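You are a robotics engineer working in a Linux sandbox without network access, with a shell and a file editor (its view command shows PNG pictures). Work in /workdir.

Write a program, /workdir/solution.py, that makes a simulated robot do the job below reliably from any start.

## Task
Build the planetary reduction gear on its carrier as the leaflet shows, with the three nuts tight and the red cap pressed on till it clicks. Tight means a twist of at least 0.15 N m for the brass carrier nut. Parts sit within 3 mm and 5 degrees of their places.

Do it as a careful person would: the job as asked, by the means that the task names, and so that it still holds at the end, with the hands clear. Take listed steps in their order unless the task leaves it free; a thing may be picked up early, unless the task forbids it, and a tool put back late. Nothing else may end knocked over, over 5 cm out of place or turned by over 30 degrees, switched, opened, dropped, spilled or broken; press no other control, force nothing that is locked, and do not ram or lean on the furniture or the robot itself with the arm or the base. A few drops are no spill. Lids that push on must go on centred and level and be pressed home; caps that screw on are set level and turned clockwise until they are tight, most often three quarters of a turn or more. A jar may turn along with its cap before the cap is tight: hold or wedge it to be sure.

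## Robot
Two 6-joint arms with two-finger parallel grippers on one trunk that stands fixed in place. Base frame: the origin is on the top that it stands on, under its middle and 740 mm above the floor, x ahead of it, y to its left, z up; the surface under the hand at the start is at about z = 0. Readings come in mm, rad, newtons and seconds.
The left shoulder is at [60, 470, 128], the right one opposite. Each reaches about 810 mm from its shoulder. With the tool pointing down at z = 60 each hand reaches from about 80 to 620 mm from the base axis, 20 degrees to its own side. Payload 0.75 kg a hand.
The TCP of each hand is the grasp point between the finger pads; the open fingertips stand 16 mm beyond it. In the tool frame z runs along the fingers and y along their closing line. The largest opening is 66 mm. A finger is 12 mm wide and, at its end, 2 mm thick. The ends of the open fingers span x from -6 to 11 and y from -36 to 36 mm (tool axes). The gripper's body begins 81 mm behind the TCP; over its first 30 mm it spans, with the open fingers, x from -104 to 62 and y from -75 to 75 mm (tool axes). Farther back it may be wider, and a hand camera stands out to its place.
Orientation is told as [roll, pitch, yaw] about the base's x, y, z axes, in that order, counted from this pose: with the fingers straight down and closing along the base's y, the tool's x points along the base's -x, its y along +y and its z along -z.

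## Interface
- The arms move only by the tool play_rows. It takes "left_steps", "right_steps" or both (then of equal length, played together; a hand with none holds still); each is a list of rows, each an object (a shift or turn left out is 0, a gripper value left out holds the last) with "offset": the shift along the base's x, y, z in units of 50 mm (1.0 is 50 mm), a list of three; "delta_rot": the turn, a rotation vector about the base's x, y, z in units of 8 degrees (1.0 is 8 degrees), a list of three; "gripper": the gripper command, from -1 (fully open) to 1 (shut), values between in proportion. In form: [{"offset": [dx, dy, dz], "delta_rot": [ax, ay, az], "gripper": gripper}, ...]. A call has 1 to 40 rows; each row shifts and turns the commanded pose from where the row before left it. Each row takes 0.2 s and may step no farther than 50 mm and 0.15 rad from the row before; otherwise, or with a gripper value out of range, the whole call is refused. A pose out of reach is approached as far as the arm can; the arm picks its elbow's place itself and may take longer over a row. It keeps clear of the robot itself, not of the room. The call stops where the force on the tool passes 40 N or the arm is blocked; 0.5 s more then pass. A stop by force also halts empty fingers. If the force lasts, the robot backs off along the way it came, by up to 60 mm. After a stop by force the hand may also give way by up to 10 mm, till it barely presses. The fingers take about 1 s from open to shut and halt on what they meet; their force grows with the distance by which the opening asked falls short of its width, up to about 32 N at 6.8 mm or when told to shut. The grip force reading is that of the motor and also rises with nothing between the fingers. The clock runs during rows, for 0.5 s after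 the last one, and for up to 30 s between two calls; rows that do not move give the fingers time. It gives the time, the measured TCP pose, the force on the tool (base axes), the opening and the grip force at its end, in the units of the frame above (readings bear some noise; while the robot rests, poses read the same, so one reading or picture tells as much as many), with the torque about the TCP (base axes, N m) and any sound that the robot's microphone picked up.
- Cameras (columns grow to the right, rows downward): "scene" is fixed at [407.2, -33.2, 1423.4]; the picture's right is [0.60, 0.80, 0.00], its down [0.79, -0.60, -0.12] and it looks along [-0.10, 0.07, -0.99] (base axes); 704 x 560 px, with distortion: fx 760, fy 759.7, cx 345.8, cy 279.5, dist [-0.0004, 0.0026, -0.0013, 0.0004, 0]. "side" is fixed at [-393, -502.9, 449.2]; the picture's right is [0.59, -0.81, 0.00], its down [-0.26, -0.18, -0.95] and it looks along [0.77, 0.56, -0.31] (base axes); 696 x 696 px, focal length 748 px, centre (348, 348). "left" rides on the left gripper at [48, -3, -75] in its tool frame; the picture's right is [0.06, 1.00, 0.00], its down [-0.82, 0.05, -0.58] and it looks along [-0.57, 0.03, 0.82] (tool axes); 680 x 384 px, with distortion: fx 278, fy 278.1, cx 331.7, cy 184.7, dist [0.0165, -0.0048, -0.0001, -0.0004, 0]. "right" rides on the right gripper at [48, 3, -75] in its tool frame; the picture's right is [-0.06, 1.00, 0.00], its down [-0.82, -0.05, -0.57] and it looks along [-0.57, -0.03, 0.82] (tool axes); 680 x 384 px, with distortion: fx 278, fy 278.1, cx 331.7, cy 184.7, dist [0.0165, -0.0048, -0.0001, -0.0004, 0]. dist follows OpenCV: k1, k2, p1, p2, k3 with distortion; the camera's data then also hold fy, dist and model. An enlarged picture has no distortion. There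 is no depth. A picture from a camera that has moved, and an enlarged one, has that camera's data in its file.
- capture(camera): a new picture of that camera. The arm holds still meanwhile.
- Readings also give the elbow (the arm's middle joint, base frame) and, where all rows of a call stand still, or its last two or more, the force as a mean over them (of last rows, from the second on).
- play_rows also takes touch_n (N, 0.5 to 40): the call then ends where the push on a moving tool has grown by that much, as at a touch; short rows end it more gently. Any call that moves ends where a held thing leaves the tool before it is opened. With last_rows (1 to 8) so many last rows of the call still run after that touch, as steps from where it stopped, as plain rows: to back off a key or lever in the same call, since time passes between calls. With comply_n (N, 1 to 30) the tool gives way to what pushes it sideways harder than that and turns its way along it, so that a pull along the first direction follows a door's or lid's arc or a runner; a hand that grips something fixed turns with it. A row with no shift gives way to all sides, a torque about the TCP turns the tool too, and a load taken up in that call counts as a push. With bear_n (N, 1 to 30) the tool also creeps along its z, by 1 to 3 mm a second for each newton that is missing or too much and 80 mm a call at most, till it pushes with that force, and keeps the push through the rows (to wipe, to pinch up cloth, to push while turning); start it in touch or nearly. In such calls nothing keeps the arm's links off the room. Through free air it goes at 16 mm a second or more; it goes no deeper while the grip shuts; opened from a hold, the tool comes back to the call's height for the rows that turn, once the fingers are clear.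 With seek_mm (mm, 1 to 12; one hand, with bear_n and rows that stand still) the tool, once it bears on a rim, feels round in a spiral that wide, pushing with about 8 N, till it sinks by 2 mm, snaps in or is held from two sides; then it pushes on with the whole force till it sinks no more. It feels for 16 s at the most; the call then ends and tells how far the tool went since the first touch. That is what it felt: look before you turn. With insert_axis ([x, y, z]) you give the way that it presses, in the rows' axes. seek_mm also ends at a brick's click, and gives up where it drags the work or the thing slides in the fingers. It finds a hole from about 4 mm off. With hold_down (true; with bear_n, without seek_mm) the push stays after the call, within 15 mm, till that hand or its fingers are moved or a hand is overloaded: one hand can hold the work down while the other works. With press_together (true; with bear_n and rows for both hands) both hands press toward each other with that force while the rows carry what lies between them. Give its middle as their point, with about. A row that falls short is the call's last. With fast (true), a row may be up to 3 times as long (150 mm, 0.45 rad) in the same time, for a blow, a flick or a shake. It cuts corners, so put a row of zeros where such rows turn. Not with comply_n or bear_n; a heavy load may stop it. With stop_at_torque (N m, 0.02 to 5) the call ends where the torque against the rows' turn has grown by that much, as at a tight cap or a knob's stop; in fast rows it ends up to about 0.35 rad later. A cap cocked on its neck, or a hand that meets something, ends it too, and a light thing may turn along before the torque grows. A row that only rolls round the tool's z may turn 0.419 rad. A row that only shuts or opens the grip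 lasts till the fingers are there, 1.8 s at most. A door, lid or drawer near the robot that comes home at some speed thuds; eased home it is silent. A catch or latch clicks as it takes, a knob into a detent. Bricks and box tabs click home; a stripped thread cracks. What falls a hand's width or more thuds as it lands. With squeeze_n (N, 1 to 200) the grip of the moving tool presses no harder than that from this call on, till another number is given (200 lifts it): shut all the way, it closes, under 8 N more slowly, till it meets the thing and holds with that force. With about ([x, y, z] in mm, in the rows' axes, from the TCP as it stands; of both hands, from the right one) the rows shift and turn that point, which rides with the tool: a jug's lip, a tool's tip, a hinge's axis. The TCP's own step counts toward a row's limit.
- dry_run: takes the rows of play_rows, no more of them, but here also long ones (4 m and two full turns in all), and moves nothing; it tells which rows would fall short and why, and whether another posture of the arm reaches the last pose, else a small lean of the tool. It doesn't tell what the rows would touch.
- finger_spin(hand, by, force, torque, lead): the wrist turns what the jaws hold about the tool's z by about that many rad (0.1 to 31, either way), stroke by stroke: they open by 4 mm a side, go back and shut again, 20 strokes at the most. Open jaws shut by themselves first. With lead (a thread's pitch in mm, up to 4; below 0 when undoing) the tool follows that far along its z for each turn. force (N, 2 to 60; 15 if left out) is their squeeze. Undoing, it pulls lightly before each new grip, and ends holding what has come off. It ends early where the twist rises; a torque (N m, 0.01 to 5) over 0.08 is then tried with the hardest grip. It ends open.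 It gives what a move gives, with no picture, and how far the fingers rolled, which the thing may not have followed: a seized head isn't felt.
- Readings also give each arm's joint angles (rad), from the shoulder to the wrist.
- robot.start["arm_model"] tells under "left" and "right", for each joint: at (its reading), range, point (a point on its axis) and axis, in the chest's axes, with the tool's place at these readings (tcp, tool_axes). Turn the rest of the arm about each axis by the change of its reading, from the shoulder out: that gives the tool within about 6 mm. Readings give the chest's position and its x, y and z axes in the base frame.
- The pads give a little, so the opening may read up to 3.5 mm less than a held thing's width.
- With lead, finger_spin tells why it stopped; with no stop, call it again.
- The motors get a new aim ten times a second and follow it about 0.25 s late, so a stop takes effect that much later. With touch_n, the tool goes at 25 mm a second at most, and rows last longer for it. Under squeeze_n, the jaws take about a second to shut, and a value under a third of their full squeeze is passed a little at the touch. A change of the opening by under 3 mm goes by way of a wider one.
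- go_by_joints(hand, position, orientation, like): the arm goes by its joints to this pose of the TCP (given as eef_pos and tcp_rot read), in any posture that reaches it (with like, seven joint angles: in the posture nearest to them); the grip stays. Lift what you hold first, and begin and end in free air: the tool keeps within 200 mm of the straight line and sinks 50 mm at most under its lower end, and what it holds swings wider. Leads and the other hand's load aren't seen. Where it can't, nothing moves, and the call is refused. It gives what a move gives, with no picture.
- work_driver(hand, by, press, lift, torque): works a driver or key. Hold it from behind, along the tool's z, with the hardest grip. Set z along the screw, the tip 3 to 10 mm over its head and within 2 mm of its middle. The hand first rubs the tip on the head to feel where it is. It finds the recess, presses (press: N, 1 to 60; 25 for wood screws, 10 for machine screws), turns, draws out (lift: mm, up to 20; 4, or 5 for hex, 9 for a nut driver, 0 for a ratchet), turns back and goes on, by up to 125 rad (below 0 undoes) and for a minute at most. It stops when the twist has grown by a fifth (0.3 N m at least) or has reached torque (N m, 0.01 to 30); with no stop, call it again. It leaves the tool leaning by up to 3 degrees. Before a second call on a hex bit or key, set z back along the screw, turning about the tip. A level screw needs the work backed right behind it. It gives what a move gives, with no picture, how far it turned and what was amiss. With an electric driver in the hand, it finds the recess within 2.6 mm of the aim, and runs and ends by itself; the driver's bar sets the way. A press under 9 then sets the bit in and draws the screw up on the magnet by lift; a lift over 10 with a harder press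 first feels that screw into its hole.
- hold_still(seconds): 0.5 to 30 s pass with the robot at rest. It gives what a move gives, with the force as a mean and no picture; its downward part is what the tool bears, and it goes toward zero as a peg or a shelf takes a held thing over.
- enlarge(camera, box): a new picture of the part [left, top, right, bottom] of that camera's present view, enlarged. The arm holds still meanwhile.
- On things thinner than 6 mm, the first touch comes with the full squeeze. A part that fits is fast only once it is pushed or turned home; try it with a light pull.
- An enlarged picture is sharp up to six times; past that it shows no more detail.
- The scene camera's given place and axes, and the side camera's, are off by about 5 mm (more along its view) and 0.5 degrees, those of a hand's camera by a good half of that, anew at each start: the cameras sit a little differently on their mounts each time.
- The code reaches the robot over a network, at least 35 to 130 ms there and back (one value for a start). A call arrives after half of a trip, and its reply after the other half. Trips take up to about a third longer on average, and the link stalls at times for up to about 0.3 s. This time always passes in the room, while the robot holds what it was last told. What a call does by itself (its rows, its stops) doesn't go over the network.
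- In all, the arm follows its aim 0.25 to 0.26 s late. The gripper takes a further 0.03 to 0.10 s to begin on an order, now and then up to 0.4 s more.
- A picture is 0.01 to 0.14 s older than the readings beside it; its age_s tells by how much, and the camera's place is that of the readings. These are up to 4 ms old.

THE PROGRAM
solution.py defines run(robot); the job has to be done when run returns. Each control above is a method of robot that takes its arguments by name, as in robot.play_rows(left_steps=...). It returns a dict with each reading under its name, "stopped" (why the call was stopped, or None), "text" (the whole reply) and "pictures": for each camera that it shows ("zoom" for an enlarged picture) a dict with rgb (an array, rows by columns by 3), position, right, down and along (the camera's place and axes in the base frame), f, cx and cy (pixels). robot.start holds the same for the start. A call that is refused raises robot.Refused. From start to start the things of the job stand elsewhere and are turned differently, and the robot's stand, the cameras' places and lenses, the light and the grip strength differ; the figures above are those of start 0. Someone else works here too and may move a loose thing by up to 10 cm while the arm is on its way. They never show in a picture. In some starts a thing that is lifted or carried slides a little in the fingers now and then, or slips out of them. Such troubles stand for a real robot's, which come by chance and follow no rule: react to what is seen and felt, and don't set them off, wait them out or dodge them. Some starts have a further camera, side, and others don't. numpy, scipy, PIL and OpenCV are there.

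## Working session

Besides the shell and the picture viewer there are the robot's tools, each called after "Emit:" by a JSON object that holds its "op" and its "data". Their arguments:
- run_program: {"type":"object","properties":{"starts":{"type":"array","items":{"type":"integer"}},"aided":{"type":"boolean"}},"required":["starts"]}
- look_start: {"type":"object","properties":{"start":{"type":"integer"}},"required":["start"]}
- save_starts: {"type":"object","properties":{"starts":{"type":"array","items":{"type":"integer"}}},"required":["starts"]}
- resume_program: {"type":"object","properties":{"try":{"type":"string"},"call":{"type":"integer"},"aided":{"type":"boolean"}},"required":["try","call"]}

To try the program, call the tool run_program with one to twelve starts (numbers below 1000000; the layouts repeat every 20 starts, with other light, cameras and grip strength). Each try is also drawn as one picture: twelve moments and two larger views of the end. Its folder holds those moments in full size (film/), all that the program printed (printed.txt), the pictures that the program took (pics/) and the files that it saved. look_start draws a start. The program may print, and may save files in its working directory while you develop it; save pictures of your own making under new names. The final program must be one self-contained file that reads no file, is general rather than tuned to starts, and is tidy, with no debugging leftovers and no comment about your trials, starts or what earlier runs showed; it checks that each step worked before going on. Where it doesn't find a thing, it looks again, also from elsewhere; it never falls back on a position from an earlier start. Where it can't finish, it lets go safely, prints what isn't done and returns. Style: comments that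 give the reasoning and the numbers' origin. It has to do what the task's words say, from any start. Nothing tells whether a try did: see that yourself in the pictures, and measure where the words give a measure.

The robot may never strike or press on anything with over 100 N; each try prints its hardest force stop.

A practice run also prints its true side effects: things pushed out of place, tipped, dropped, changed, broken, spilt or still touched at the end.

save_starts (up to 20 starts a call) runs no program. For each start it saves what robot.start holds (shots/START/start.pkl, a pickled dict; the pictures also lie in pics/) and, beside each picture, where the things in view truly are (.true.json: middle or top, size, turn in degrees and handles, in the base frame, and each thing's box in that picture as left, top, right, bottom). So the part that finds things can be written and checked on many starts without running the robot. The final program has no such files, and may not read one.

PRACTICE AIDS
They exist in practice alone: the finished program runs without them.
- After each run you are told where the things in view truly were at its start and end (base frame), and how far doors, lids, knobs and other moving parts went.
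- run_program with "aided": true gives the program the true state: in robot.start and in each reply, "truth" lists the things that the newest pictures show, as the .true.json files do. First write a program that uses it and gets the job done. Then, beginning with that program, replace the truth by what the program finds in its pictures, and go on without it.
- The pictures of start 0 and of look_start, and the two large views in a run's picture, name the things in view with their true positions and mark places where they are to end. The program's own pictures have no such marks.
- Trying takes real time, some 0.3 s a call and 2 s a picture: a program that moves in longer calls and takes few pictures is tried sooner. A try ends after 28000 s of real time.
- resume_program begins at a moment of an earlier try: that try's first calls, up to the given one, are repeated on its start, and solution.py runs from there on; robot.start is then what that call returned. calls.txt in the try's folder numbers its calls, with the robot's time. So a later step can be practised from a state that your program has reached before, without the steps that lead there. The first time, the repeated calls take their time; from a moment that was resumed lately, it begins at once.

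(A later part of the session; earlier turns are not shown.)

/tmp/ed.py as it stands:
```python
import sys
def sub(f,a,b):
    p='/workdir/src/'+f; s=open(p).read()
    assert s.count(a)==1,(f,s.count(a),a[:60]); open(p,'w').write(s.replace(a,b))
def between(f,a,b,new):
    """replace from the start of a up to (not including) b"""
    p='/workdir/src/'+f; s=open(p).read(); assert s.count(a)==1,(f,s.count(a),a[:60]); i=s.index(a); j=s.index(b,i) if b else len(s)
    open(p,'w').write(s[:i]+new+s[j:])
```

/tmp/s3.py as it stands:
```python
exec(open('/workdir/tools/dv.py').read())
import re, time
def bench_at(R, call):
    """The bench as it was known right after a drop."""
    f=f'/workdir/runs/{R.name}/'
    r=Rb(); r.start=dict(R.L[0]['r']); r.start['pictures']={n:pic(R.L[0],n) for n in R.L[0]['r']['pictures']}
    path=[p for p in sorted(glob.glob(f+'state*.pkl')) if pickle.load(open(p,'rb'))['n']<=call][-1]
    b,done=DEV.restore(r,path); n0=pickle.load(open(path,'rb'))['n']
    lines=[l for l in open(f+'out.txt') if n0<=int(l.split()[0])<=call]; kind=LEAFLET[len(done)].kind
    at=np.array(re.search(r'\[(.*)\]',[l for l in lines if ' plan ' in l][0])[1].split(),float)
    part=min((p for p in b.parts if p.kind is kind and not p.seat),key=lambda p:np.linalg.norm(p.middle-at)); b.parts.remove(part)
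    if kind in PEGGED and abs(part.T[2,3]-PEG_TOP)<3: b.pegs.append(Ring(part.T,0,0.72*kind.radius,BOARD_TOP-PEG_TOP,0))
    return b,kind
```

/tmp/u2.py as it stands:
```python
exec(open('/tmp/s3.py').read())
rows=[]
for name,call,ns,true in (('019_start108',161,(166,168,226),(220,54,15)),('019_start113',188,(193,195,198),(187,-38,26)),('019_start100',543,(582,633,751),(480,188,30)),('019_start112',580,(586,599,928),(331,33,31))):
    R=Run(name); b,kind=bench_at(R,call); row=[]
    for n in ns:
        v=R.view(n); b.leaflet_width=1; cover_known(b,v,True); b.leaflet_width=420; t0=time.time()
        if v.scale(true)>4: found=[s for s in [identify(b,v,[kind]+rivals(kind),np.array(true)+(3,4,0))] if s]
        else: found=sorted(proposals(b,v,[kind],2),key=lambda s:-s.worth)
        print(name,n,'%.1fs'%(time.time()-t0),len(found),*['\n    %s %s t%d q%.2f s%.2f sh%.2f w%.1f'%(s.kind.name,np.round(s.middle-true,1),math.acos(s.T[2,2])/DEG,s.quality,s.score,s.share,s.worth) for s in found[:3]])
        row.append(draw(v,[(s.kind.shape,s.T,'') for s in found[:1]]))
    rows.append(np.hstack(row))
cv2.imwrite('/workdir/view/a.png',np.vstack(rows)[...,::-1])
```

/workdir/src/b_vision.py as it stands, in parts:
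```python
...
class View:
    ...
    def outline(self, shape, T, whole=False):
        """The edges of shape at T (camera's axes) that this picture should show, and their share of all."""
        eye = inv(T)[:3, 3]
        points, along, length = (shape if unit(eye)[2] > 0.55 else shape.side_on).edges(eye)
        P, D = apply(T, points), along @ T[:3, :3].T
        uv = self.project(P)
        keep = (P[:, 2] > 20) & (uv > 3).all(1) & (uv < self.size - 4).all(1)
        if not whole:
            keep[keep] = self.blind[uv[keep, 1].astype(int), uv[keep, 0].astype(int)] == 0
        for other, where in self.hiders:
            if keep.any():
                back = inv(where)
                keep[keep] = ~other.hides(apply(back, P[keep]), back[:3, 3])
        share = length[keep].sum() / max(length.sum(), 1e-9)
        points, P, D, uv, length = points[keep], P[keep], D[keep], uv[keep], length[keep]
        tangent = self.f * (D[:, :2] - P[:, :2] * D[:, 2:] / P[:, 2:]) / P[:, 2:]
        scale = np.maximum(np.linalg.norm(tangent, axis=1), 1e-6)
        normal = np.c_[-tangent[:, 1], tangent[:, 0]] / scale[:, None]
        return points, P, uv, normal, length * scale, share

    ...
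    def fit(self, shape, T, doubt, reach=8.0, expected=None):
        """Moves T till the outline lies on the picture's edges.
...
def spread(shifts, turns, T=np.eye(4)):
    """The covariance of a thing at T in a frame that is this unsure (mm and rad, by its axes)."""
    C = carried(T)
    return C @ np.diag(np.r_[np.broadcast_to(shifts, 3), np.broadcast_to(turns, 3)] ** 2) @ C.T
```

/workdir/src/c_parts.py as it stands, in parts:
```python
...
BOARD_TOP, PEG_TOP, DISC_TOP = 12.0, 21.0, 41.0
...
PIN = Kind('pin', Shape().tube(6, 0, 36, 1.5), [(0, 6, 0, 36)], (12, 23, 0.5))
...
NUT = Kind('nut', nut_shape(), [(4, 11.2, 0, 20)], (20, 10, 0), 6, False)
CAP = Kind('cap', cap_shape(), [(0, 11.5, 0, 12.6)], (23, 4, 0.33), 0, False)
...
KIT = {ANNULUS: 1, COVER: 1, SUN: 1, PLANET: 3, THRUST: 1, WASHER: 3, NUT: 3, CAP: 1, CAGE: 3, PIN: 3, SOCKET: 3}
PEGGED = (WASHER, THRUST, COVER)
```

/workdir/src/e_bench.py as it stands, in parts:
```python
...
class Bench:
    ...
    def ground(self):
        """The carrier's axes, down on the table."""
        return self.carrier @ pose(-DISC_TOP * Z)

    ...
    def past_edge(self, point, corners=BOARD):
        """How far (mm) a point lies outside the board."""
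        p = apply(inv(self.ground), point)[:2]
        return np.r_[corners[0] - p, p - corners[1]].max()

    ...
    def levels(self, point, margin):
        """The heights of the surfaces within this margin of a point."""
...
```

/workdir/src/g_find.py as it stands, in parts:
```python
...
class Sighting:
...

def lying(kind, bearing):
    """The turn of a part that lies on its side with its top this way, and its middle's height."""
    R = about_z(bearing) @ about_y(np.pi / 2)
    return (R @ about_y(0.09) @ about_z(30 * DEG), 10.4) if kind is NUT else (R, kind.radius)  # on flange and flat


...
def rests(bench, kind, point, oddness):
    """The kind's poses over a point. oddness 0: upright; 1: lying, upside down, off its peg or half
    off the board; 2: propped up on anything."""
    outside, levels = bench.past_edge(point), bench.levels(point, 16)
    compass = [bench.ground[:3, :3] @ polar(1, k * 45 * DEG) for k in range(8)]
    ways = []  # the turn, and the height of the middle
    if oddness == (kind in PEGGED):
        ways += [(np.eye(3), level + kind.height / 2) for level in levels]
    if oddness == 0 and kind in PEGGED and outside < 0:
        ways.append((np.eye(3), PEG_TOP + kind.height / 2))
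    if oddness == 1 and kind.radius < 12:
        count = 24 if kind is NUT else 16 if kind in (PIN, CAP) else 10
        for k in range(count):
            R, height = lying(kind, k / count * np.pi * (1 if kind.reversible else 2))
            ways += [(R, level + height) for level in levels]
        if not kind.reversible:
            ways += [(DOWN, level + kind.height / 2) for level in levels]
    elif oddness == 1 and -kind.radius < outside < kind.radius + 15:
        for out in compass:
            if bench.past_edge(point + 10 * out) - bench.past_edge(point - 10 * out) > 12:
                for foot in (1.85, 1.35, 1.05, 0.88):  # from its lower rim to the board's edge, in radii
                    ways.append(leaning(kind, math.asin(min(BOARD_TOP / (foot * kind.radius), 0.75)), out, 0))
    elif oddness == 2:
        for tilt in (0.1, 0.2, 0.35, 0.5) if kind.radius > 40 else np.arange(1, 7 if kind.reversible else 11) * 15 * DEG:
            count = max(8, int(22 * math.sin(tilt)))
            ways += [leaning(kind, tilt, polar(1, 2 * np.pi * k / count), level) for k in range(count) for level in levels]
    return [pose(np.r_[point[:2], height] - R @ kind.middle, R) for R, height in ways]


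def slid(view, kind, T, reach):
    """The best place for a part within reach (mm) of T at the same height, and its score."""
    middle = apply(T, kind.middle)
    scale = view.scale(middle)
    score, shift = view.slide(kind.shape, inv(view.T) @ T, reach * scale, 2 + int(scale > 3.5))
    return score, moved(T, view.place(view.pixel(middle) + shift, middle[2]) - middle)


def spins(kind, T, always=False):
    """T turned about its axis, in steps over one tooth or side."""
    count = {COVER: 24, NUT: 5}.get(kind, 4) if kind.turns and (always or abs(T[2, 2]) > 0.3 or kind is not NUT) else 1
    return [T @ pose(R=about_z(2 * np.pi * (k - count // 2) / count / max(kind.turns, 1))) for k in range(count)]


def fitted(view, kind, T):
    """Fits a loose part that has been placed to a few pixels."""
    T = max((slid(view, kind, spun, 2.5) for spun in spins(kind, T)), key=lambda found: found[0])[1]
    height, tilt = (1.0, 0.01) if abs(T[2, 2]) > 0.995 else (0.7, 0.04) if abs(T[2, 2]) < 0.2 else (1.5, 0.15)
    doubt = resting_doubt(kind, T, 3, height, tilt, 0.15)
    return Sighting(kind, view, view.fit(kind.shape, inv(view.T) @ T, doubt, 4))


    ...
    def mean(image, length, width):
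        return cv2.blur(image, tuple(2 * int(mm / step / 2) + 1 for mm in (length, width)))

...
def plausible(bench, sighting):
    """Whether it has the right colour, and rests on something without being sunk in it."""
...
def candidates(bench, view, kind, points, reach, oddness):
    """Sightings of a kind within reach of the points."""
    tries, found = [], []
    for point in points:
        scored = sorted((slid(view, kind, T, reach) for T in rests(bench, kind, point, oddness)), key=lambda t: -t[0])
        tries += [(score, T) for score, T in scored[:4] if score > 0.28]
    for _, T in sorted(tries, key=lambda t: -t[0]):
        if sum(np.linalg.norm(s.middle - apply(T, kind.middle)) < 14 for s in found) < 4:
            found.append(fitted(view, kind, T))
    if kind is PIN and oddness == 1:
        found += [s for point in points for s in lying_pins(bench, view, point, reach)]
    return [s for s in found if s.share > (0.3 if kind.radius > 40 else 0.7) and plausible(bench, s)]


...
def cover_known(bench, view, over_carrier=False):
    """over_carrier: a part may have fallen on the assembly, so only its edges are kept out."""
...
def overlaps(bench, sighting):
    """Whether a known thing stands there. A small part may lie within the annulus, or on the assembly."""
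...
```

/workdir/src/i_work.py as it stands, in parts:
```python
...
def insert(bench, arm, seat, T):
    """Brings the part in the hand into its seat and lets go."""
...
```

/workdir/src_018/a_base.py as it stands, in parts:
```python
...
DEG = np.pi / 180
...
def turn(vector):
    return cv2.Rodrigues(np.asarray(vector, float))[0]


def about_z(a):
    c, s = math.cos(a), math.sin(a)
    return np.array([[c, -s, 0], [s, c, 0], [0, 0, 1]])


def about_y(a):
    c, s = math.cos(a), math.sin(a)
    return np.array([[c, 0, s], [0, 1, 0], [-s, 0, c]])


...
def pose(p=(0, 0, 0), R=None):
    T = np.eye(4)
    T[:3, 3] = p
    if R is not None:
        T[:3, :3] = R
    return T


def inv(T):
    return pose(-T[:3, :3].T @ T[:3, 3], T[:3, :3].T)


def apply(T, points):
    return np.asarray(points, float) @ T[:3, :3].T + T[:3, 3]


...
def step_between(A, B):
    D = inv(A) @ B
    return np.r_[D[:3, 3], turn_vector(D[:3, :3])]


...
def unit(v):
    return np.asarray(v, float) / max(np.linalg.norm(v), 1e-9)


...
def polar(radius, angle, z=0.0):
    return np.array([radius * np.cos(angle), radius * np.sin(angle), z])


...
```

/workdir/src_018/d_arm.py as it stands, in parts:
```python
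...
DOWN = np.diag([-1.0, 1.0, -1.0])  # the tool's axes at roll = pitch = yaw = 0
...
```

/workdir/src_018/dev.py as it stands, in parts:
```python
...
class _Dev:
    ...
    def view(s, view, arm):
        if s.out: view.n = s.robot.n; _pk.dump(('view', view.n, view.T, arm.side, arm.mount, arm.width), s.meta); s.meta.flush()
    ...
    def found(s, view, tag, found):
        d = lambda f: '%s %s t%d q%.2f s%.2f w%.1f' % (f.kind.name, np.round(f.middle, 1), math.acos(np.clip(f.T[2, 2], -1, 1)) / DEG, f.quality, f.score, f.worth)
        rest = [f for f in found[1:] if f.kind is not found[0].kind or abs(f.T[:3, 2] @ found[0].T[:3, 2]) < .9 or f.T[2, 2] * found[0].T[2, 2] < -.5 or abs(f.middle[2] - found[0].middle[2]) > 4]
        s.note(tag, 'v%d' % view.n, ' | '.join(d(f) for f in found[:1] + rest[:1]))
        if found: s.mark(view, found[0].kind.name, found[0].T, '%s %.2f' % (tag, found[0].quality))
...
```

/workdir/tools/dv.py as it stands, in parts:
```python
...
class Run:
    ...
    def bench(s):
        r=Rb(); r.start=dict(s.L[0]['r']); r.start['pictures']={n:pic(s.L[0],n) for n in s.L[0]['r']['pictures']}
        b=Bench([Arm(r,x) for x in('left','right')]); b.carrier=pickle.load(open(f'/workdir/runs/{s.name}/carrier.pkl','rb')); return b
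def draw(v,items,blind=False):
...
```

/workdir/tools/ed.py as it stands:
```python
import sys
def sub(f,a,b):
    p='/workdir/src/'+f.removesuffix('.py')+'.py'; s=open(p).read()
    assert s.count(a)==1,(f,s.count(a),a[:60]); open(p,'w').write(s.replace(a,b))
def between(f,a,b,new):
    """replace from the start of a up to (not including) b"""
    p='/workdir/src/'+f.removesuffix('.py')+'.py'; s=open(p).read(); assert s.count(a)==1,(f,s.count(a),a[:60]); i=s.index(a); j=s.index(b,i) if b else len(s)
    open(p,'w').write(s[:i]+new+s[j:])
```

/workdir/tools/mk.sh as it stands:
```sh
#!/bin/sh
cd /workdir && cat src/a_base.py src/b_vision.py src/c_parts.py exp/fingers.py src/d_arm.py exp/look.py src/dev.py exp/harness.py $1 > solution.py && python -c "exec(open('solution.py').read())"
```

View /workdir/view/a.png

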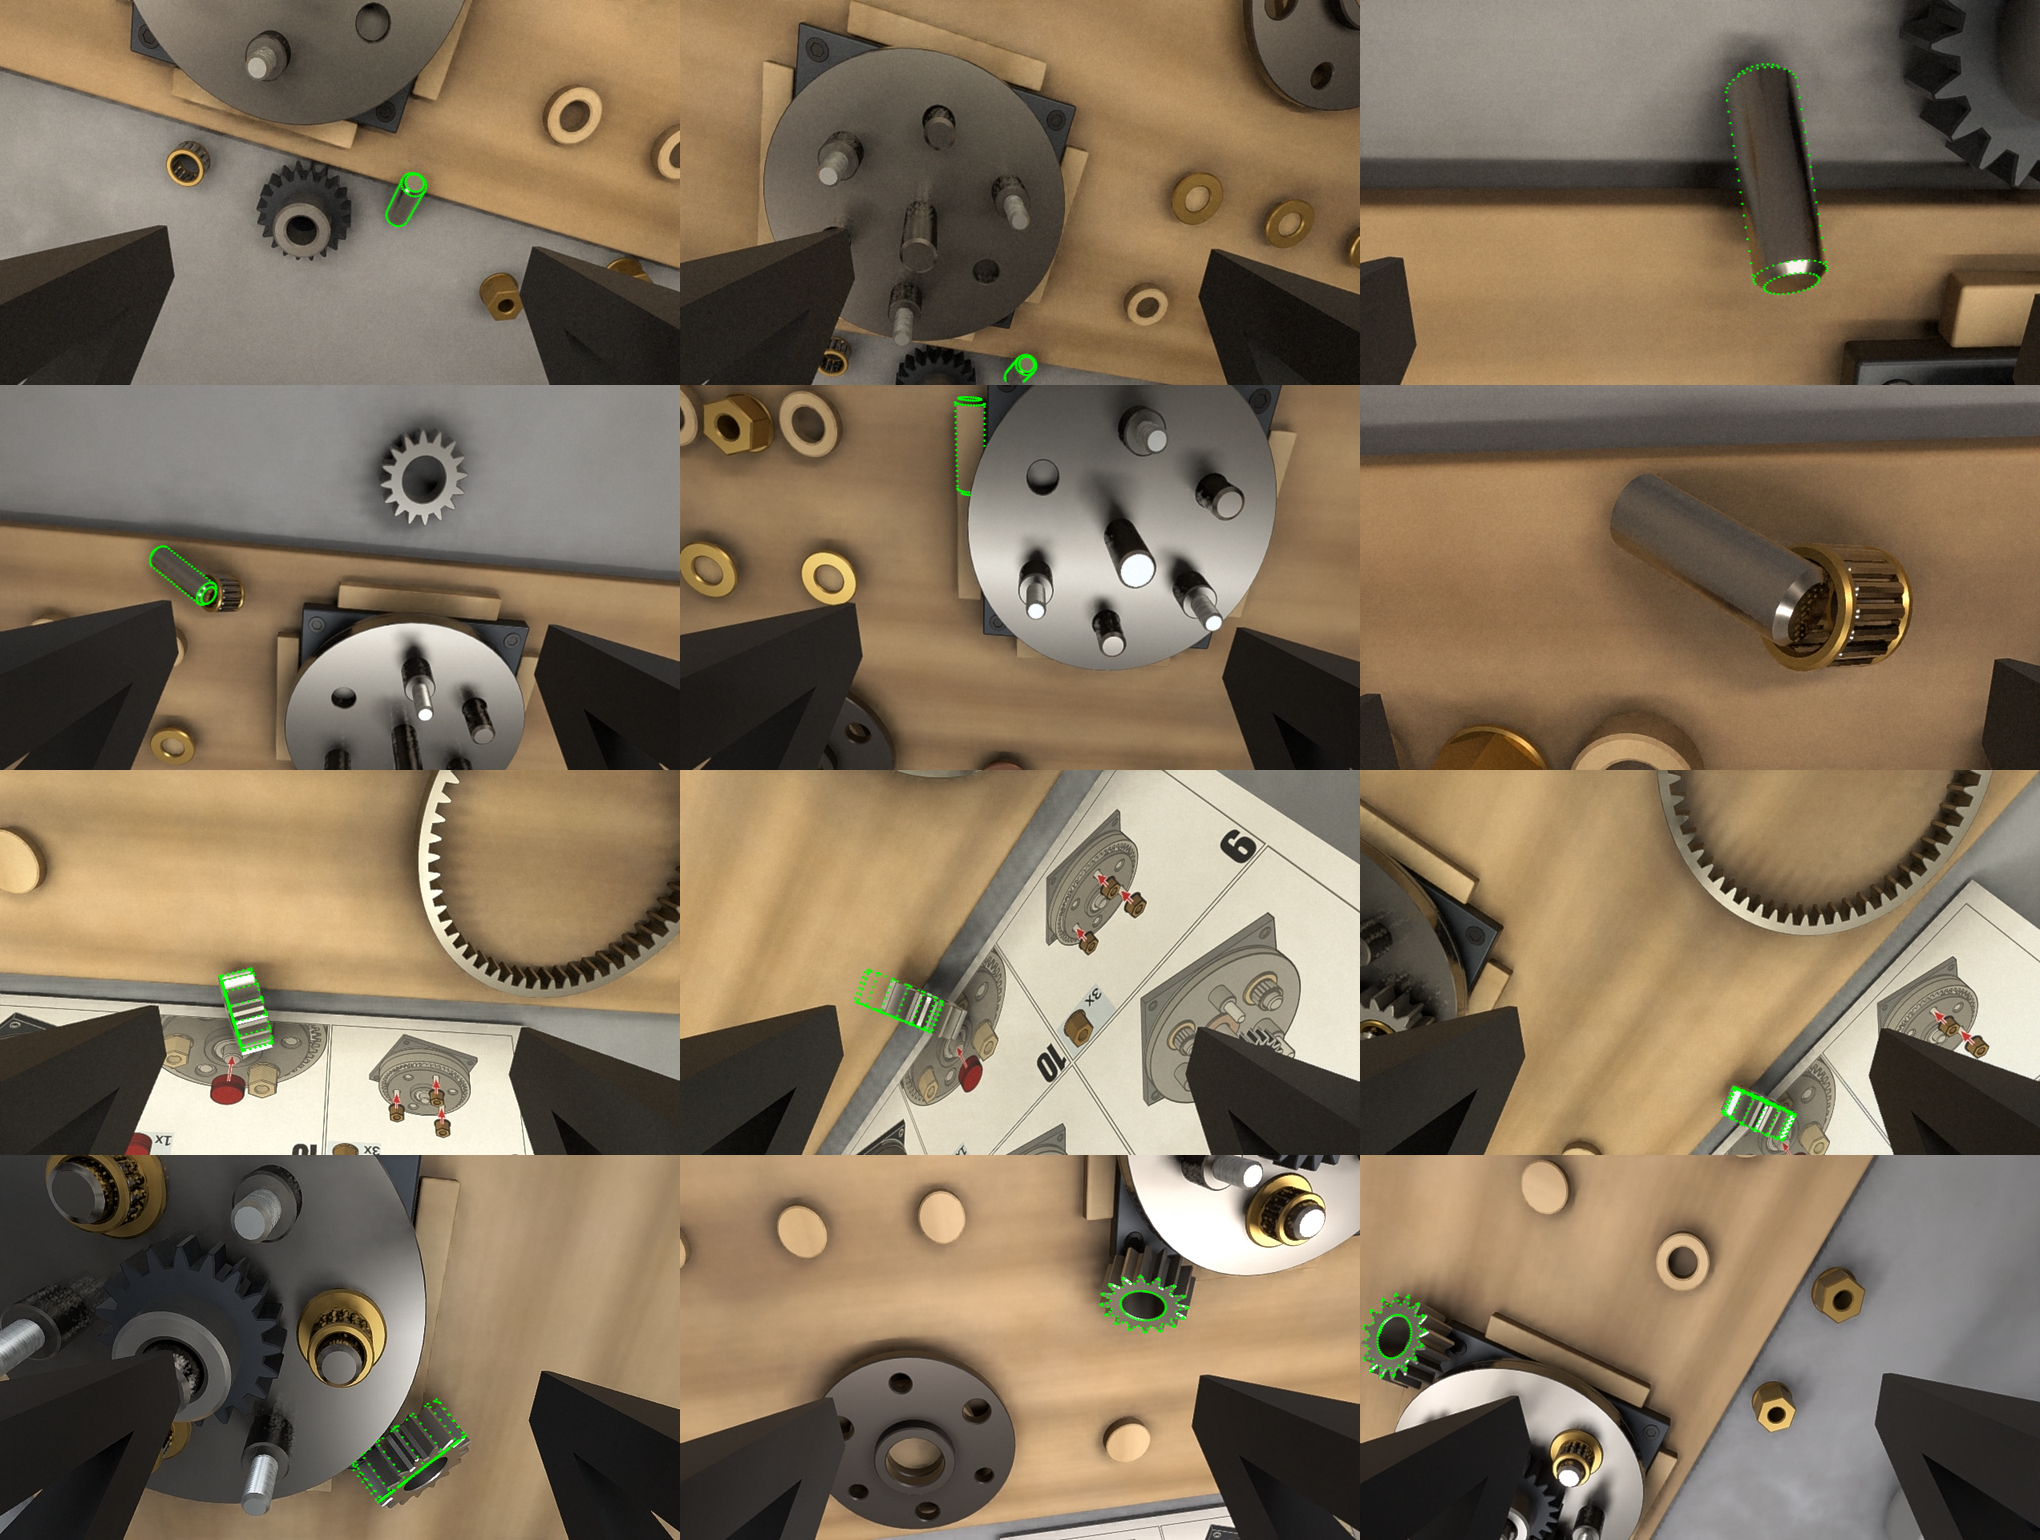

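```bash
cd /workdir; cat > /tmp/u3.py <<'EOF'
exec(open('/tmp/s3.py').read())
R=Run('019_start113'); b,kind=bench_at(R,188); true=np.array((187,-38,26.)); imgs=[]
for n in (198,244,481):
    v=R.view(n); cover_known(b,v,True)
    sc=sorted((slid(v,PIN,T,12) for T in rests(b,PIN,true+(3,4,0),2)),key=lambda t:-t[0])
    F=[]
    for s_,T in sc[:5]:
        s=fitted(v,PIN,T); s2=fitted(v,PIN,s.T); F.append(s)
        print(n,'%.2f t%d'%(s_,math.acos(T[2,2])/DEG),*['| %s t%d q%.2f s%.2f sh%.2f %s %s'%(np.round(s.middle-true,1),math.acos(s.T[2,2])/DEG,s.quality,s.score,s.share,plausible(b,s),overlaps(b,s)) for s in (s,s2)])
    imgs.append(draw(v,[(PIN.shape,s.T,'') for s in F[:2]],True))
cv2.imwrite('/workdir/view/a.png',np.hstack(imgs)[...,::-1])
EOF
python /tmp/u3.py
cat > /tmp/u4.py <<'EOF'
exec(open('/tmp/s3.py').read())
K={k.name:k for k in KIT}; out={}
for name in sys.argv[1:]:
    R=Run(name)
    for n,ms in R.marks.items():
        for nm,T,text in ms:
            if nm in('planet','sun') and text:
                v=R.view(n); k=K[nm]; eye=inv(T)[:3,3]; ang=math.acos(unit(eye)[2])/DEG
                if 'seated' in text: continue
                a=v.fit(k.shape,T,spread(1,0.02),2); s=k.shape.side_on; b=v.fit(s,T,spread(1,0.02),2)
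                out.setdefault((nm,text.split()[0]),[]).append((ang,a.quality,b.quality,np.linalg.norm(step_between(a.T,b.T)[:3]),np.linalg.norm(step_between(a.T,b.T)[3:])/DEG))
for k,v in out.items():
    v=np.array(v); print(k,len(v),'mean',v.mean(0),'min',v.min(0),'max',v.max(0))
EOF
python /tmp/u4.py 018_start60 018_start66 018_start69 018_start73 018_start77
```

```text
198 0.58 t45 | [ 6.7  0.4 -4.4] t46 q0.20 s0.38 sh0.87 False False | [ 6.6  0.7 -3.6] t44 q0.20 s0.38 sh0.87 False False
198 0.56 t74 | [  7.1  -3.7 -14.3] t78 q0.25 s0.30 sh0.93 False False | [  7.1  -3.7 -14.2] t78 q0.26 s0.30 sh0.93 False False
198 0.55 t45 | [ 6.1  0.8 -1.8] t44 q0.20 s0.37 sh0.87 False False | [ 6.5  1.2 -2.2] t43 q0.21 s0.37 sh0.87 False False
198 0.54 t90 | [  8.6  -4.3 -20.3] t95 q0.24 s0.28 sh0.99 False False | [  8.5  -4.1 -19.7] t98 q0.25 s0.30 sh0.96 False False
198 0.52 t90 | [  8.5  -4.3 -20.2] t84 q0.24 s0.28 sh1.00 False False | [  8.5  -4.1 -19.6] t81 q0.27 s0.31 sh0.96 False False
244 0.57 t45 | [ 7.4  0.6 -4.5] t44 q0.18 s0.35 sh0.87 False False | [ 7.1  1.  -2.9] t43 q0.20 s0.37 sh0.87 False False
244 0.53 t74 | [  7.9  -3.9 -13.3] t78 q0.26 s0.29 sh0.94 False False | [  7.7  -3.9 -12.7] t78 q0.26 s0.29 sh0.94 False False
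244 0.52 t90 | [  9.6  -4.7 -20.2] t84 q0.26 s0.28 sh0.99 False False | [  9.5  -4.5 -19.3] t81 q0.28 s0.29 sh0.97 False False
244 0.52 t90 | [  9.8  -4.8 -20.2] t94 q0.26 s0.29 sh1.00 False False | [  9.6  -4.6 -19.8] t97 q0.27 s0.29 sh0.97 False False
244 0.51 t45 | [ 6.2  0.1 -2.2] t47 q0.18 s0.34 sh0.88 False False | [ 6.5 -0.  -3.2] t47 q0.19 s0.36 sh0.88 False False
481 0.55 t45 | [ 7.2  1.4 -3.1] t41 q0.19 s0.36 sh0.86 False False | [ 7.   1.7 -1.8] t40 q0.20 s0.38 sh0.86 False False
481 0.54 t74 | [  8.   -3.6 -14.2] t75 q0.28 s0.29 sh0.93 False False | [ 6.4 -2.8 -8.5] t71 q0.31 s0.33 sh0.91 False False
481 0.52 t45 | [ 6.2  0.2 -2.5] t46 q0.20 s0.35 sh0.87 False False | [ 6.5  0.  -3.5] t47 q0.21 s0.37 sh0.88 False False
481 0.51 t90 | [  9.1  -4.6 -20.6] t94 q0.25 s0.28 sh1.00 False False | [  9.3  -4.5 -20.2] t96 q0.24 s0.27 sh0.99 False False
481 0.51 t90 | [  9.1  -4.7 -20.6] t86 q0.23 s0.26 sh1.00 False False | [  9.1  -4.4 -20.2] t83 q0.25 s0.27 sh0.99 False False
('sun', 'enter') 5 mean [14.61  0.7   0.66  0.84  0.38] min [10.11  0.66  0.63  0.56  0.3 ] max [15.99  0.73  0.7   1.01  0.49]
('planet', 'enter') 16 mean [21.12  0.81  0.68  0.59  0.51] min [5.73 0.48 0.4  0.23 0.09] max [43.9   0.89  0.79  2.01  2.26]
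('sun', 'identify') 5 mean [16.6   0.75  0.68  0.48  0.36] min [15.99  0.67  0.59  0.41  0.29] max [17.13  0.79  0.76  0.57  0.42]
('sun', 'hold') 10 mean [21.88  0.57  0.54  0.38  0.62] min [21.21  0.43  0.44  0.13  0.27] max [23.06  0.73  0.65  0.85  1.96]
('planet', 'identify') 20 mean [16.27  0.66  0.55  0.52  0.52] min [3.27 0.02 0.01 0.14 0.16] max [43.9   0.91  0.75  2.01  1.08]
('planet', 'hold') 30 mean [20.41  0.69  0.58  0.36  0.52] min [5.23 0.48 0.43 0.02 0.04] max [41.02  0.88  0.7   0.76  1.13]
('planet', 'doubtful') 2 mean [41.32  0.64  0.55  0.83  0.2 ] min [33.14  0.53  0.48  0.63  0.19] max [49.51  0.75  0.63  1.04  0.21]
```

```bash
cd /workdir; cat > /tmp/e4.py <<'EOF'
import sys; sys.path.insert(0,'tools')
from ed import *
sub('b_vision',"unit(eye)[2] > 0.55","unit(eye)[2] > 0.75")
f='g_find'
between(f,"def lying(","def slid(",'''def resting(kind, R, point, level):
    """The pose of a part with this turn that has its middle over a point, and its lowest point at a level."""
    height = level - ((kind.points - kind.middle) @ R[2]).min()
    return pose(np.r_[point[:2], height] - R @ kind.middle, R)


def rests(bench, kind, point, oddness):
    """The kind's poses over a point. oddness 0: upright; 1: lying, upside down, off its peg or half
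    off the board; 2: at any tilt, as after a fall."""
    outside, turns, poses = bench.past_edge(point), [np.eye(3)] * (oddness == (kind in PEGGED)), []
    if oddness == 0 and kind in PEGGED and outside < 0:
        poses.append(resting(kind, np.eye(3), point, PEG_TOP))
    if oddness == 1 and kind.radius < 12:
        count = 24 if kind is NUT else 16 if kind in (PIN, CAP) else 10
        side = about_y(np.pi / 2 + 0.09) @ about_z(30 * DEG) if kind is NUT else about_y(np.pi / 2)  # on flange and flat
        turns += [about_z(k / count * np.pi * (1 if kind.reversible else 2)) @ side for k in range(count)]
        turns += [DOWN] * (not kind.reversible)
    elif oddness == 1 and -kind.radius < outside < kind.radius + 15:
        for out in (bench.ground[:3, :3] @ polar(1, k * 45 * DEG) for k in range(8)):
            if bench.past_edge(point + 10 * out) - bench.past_edge(point - 10 * out) > 12:
                for foot in (1.85, 1.35, 1.05, 0.88):  # from its lower rim to the board's edge, in radii
                    tilt = math.asin(min(BOARD_TOP / (foot * kind.radius), 0.75))
                    poses.append(resting(kind, turn(tilt * np.cross(Z, out)), point, 0))
    elif oddness == 2:
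        for tilt in (0.1, 0.2, 0.35, 0.5) if kind.radius > 40 else np.arange(1, 7 if kind.reversible else 11) * 15 * DEG:
            count = max(8, int(22 * math.sin(tilt)))
            turns += [turn(polar(tilt, 2 * np.pi * k / count)) for k in range(count)]
    return poses + [resting(kind, R, point, level) for R in turns for level in bench.levels(point, 16)]


''')
sub(f,"def spins(",'''def honed(view, kind, T):
    """Tips a part to all sides, in steps that halve, to where it matches best. Gives that score too."""
    level = apply(T, kind.points)[:, 2].min()
    for step in np.array([8, 4]) * DEG / (1 + (kind.radius > 40)):
        turns = [turn(polar(step * (k > 0), k * 60 * DEG)) for k in range(7)]
        tipped = [resting(kind, T[:3, :3] @ R, apply(T, kind.middle), level) for R in turns]
        score, T = max((slid(view, kind, T, 4) for T in tipped), key=lambda found: found[0])
    return score, T


def spins(''')
sub(f,"""        tries += [(score, T) for score, T in scored[:4] if score > 0.28]
""","""        if oddness == 2:
            scored = sorted((honed(view, kind, T) for score, T in scored[:8] if score > 0.28), key=lambda t: -t[0])
        tries += [(score, T) for score, T in scored[:4] if score > 0.28]
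""")
EOF
cp src/g_find.py /tmp/g_find_before.py; python /tmp/e4.py; python - <<'EOF'
exec(open('/workdir/tools/dv.py').read())
R=about_y(np.pi/2+0.09)@about_z(30*DEG); print(apply(resting(NUT,R,np.zeros(3),0),NUT.middle))
EOF
python /tmp/u2.py
```

```text
[ 0.    0.   11.92]
019_start108 166 14.1s 8 
    pin [1.8 0.4 0.7] t47 q0.51 s0.55 sh1.00 w2.4 
    pin [1.9 0.4 0.8] t47 q0.51 s0.55 sh1.00 w2.3 
    pin [1.9 0.4 0.8] t47 q0.51 s0.55 sh1.00 w2.3
019_start108 168 23.8s 6 
    pin [10.   0.2  3. ] t33 q0.33 s0.41 sh1.00 w-0.4 
    pin [157.9  55.8   3.7] t94 q0.23 s0.45 sh0.76 w-0.5 
    pin [8.7 0.7 2.8] t36 q0.32 s0.41 sh1.00 w-0.6
019_start108 226 9.2s 1 
    socket [-1.   0.  -1.9] t80 q0.41 s0.80 sh1.00 w1.6
019_start113 193 21.0s 4 
    pin [ 7.6 -2.3 -0.9] t67 q0.44 s0.56 sh0.85 w1.3 
    pin [ 3.6 -3.8  3.4] t43 q0.23 s0.36 sh1.00 w-1.2 
    pin [ 3.7 -4.   3.1] t43 q0.22 s0.36 sh1.00 w-1.3
019_start113 195 21.4s 1 
    pin [54.6 49.1 -6.9] t85 q0.34 s0.68 sh0.73 w0.5
019_start113 198 9.4s 0
019_start100 582 19.9s 8 
    planet [ 3.  -0.7 -8.3] t72 q0.49 s0.56 sh1.00 w2.4 
    planet [ 3.  -0.7 -8.3] t73 q0.48 s0.56 sh1.00 w2.4 
    planet [ 4.8  0.7 -8.3] t103 q0.36 s0.46 sh1.00 w-0.3
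019_start100 633 25.7s 14 
    planet [ 1.9 -4.2 -6.7] t66 q0.41 s0.55 sh1.00 w1.0 
    planet [  1.9 -87.9  -9.9] t87 q0.23 s0.45 sh1.00 w-1.5 
    planet [  1.7 -52.7  -9.2] t86 q0.24 s0.46 sh0.98 w-1.5
019_start100 751 32.8s 8 
    planet [ 4.  -4.1 -4.6] t63 q0.40 s0.52 sh1.00 w0.6 
    planet [ 5.1 -4.7 -6. ] t63 q0.39 s0.48 sh1.00 w0.3 
    planet [-192.5   28.9    3.5] t68 q0.25 s0.48 sh1.00 w-1.0
019_start112 586 49.3s 6 
    planet [-8.   4.8  2.5] t60 q0.43 s0.54 sh1.00 w2.5 
    planet [-8.   5.   2.8] t60 q0.41 s0.54 sh1.00 w2.3 
    planet [-5.8  3.   3.3] t43 q0.30 s0.53 sh0.99 w0.6
019_start112 599 31.1s 11 
    planet [-5.9 -0.9  1.8] t44 q0.44 s0.54 sh1.00 w3.3 
    planet [140.5 -17.6   1.4] t51 q0.23 s0.45 sh0.71 w-1.6 
    planet [120.1  31.4   1.8] t47 q0.24 s0.48 sh0.99 w-1.6
019_start112 928 44.9s 6 
    planet [-6.  -1.2  2.4] t43 q0.47 s0.56 sh0.99 w3.9 
    planet [ 7.  -1.2  1.6] t71 q0.33 s0.41 sh0.77 w-0.6 
    planet [ 2.6  1.2 -2.8] t30 q0.26 s0.32 sh0.76 w-1.2
```

```bash
cd /workdir; ls; wc -l src/*; cat tools/build.sh; cat /tmp/x_resume.py
```

```text
exp
pics
runs
shots
solution.py
src
src_018
start0
tools
view
   113 src/a_base.py
   326 src/b_vision.py
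   121 src/c_parts.py
   285 src/d_arm.py
    61 src/dev.py
   232 src/e_bench.py
   172 src/f_look.py
   371 src/g_find.py
   245 src/h_plan.py
   411 src/i_work.py
   124 src/j_job.py
  2461 total
#!/bin/sh
# build.sh [extra.py]: development build;  build.sh final: the tidy program
cd /workdir
if [ "$1" = final ]; then cat src/[a-z]_*.py | grep -v '#dev$' > solution.py
else cat src/[a-z]_*.py src/dev.py $1 > solution.py; fi
python -c "exec(open('solution.py').read())" && wc -l solution.py

# ---- development only: goes on from a call of an earlier run, right after a drop ----
import os as _os, glob as _glob, re as _re
def run(robot):
    name, call = RESUME[int(_os.getcwd().split('start')[1].split('_')[0])]
    folder = '/workdir/runs/' + name
    first = _pk.load(open(folder + '/log.pkl', 'rb'))['r']; now = robot.start
    for p in first['pictures'].values(): p['rgb'] = cv2.imdecode(p['rgb'], 1)[..., ::-1]
    class Plain:
        start = first; Refused = robot.Refused
        def __getattr__(s, n, r=robot): return getattr(r, n)
    robot = DEV.begin(Plain()); robot.n = call
    path = [f for f in sorted(_glob.glob(folder + '/state*.pkl')) if _pk.load(open(f, 'rb'))['n'] <= call][-1]
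    bench, done = DEV.restore(robot, path); n0 = _pk.load(open(path, 'rb'))['n']
    for arm in bench.arms: arm.take_in(now); arm.lose_aim(); arm.load = 0
    lines = [l for l in open(folder + '/out.txt') if n0 <= int(l.split()[0]) <= call]
    kind = LEAFLET[len(done)].kind
    plan_ = [l for l in lines if ' plan ' in l][0]; at = np.array(_re.search(r'\[(.*)\]', plan_)[1].split(), float)
    part = min((p for p in bench.parts if p.kind is kind and not p.seat), key=lambda p: np.linalg.norm(p.middle - at))
    bench.parts.remove(part)
    if kind in PEGGED and abs(part.T[2, 3] - PEG_TOP) < 3: bench.pegs.append(Ring(part.T, 0, 0.72 * kind.radius, BOARD_TOP - PEG_TOP, 0))
    bench.active = [a for a in bench.arms if a.side == [l for l in lines if ' grasp ' in l][-1].split()[2]][0]
    bench.lost.append((kind, apply(bench.active.tool(), TIP)))
    del LEAFLET[len(done) + STEPS:]
    try:
        persist(bench, recover); build(bench, done); print('done')
    except Trouble as trouble: print('Stopped', trouble)
    persist(bench, clear_hands, tries=3); DEV.end()
STEPS = 1
RESUME = {103: ('019_start103', 224), 110: ('019_start110', 219), 117: ('019_start117', 286), 108: ('019_start108', 161), 113: ('019_start113', 188), 100: ('019_start100', 543), 112: ('019_start112', 580)}
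```

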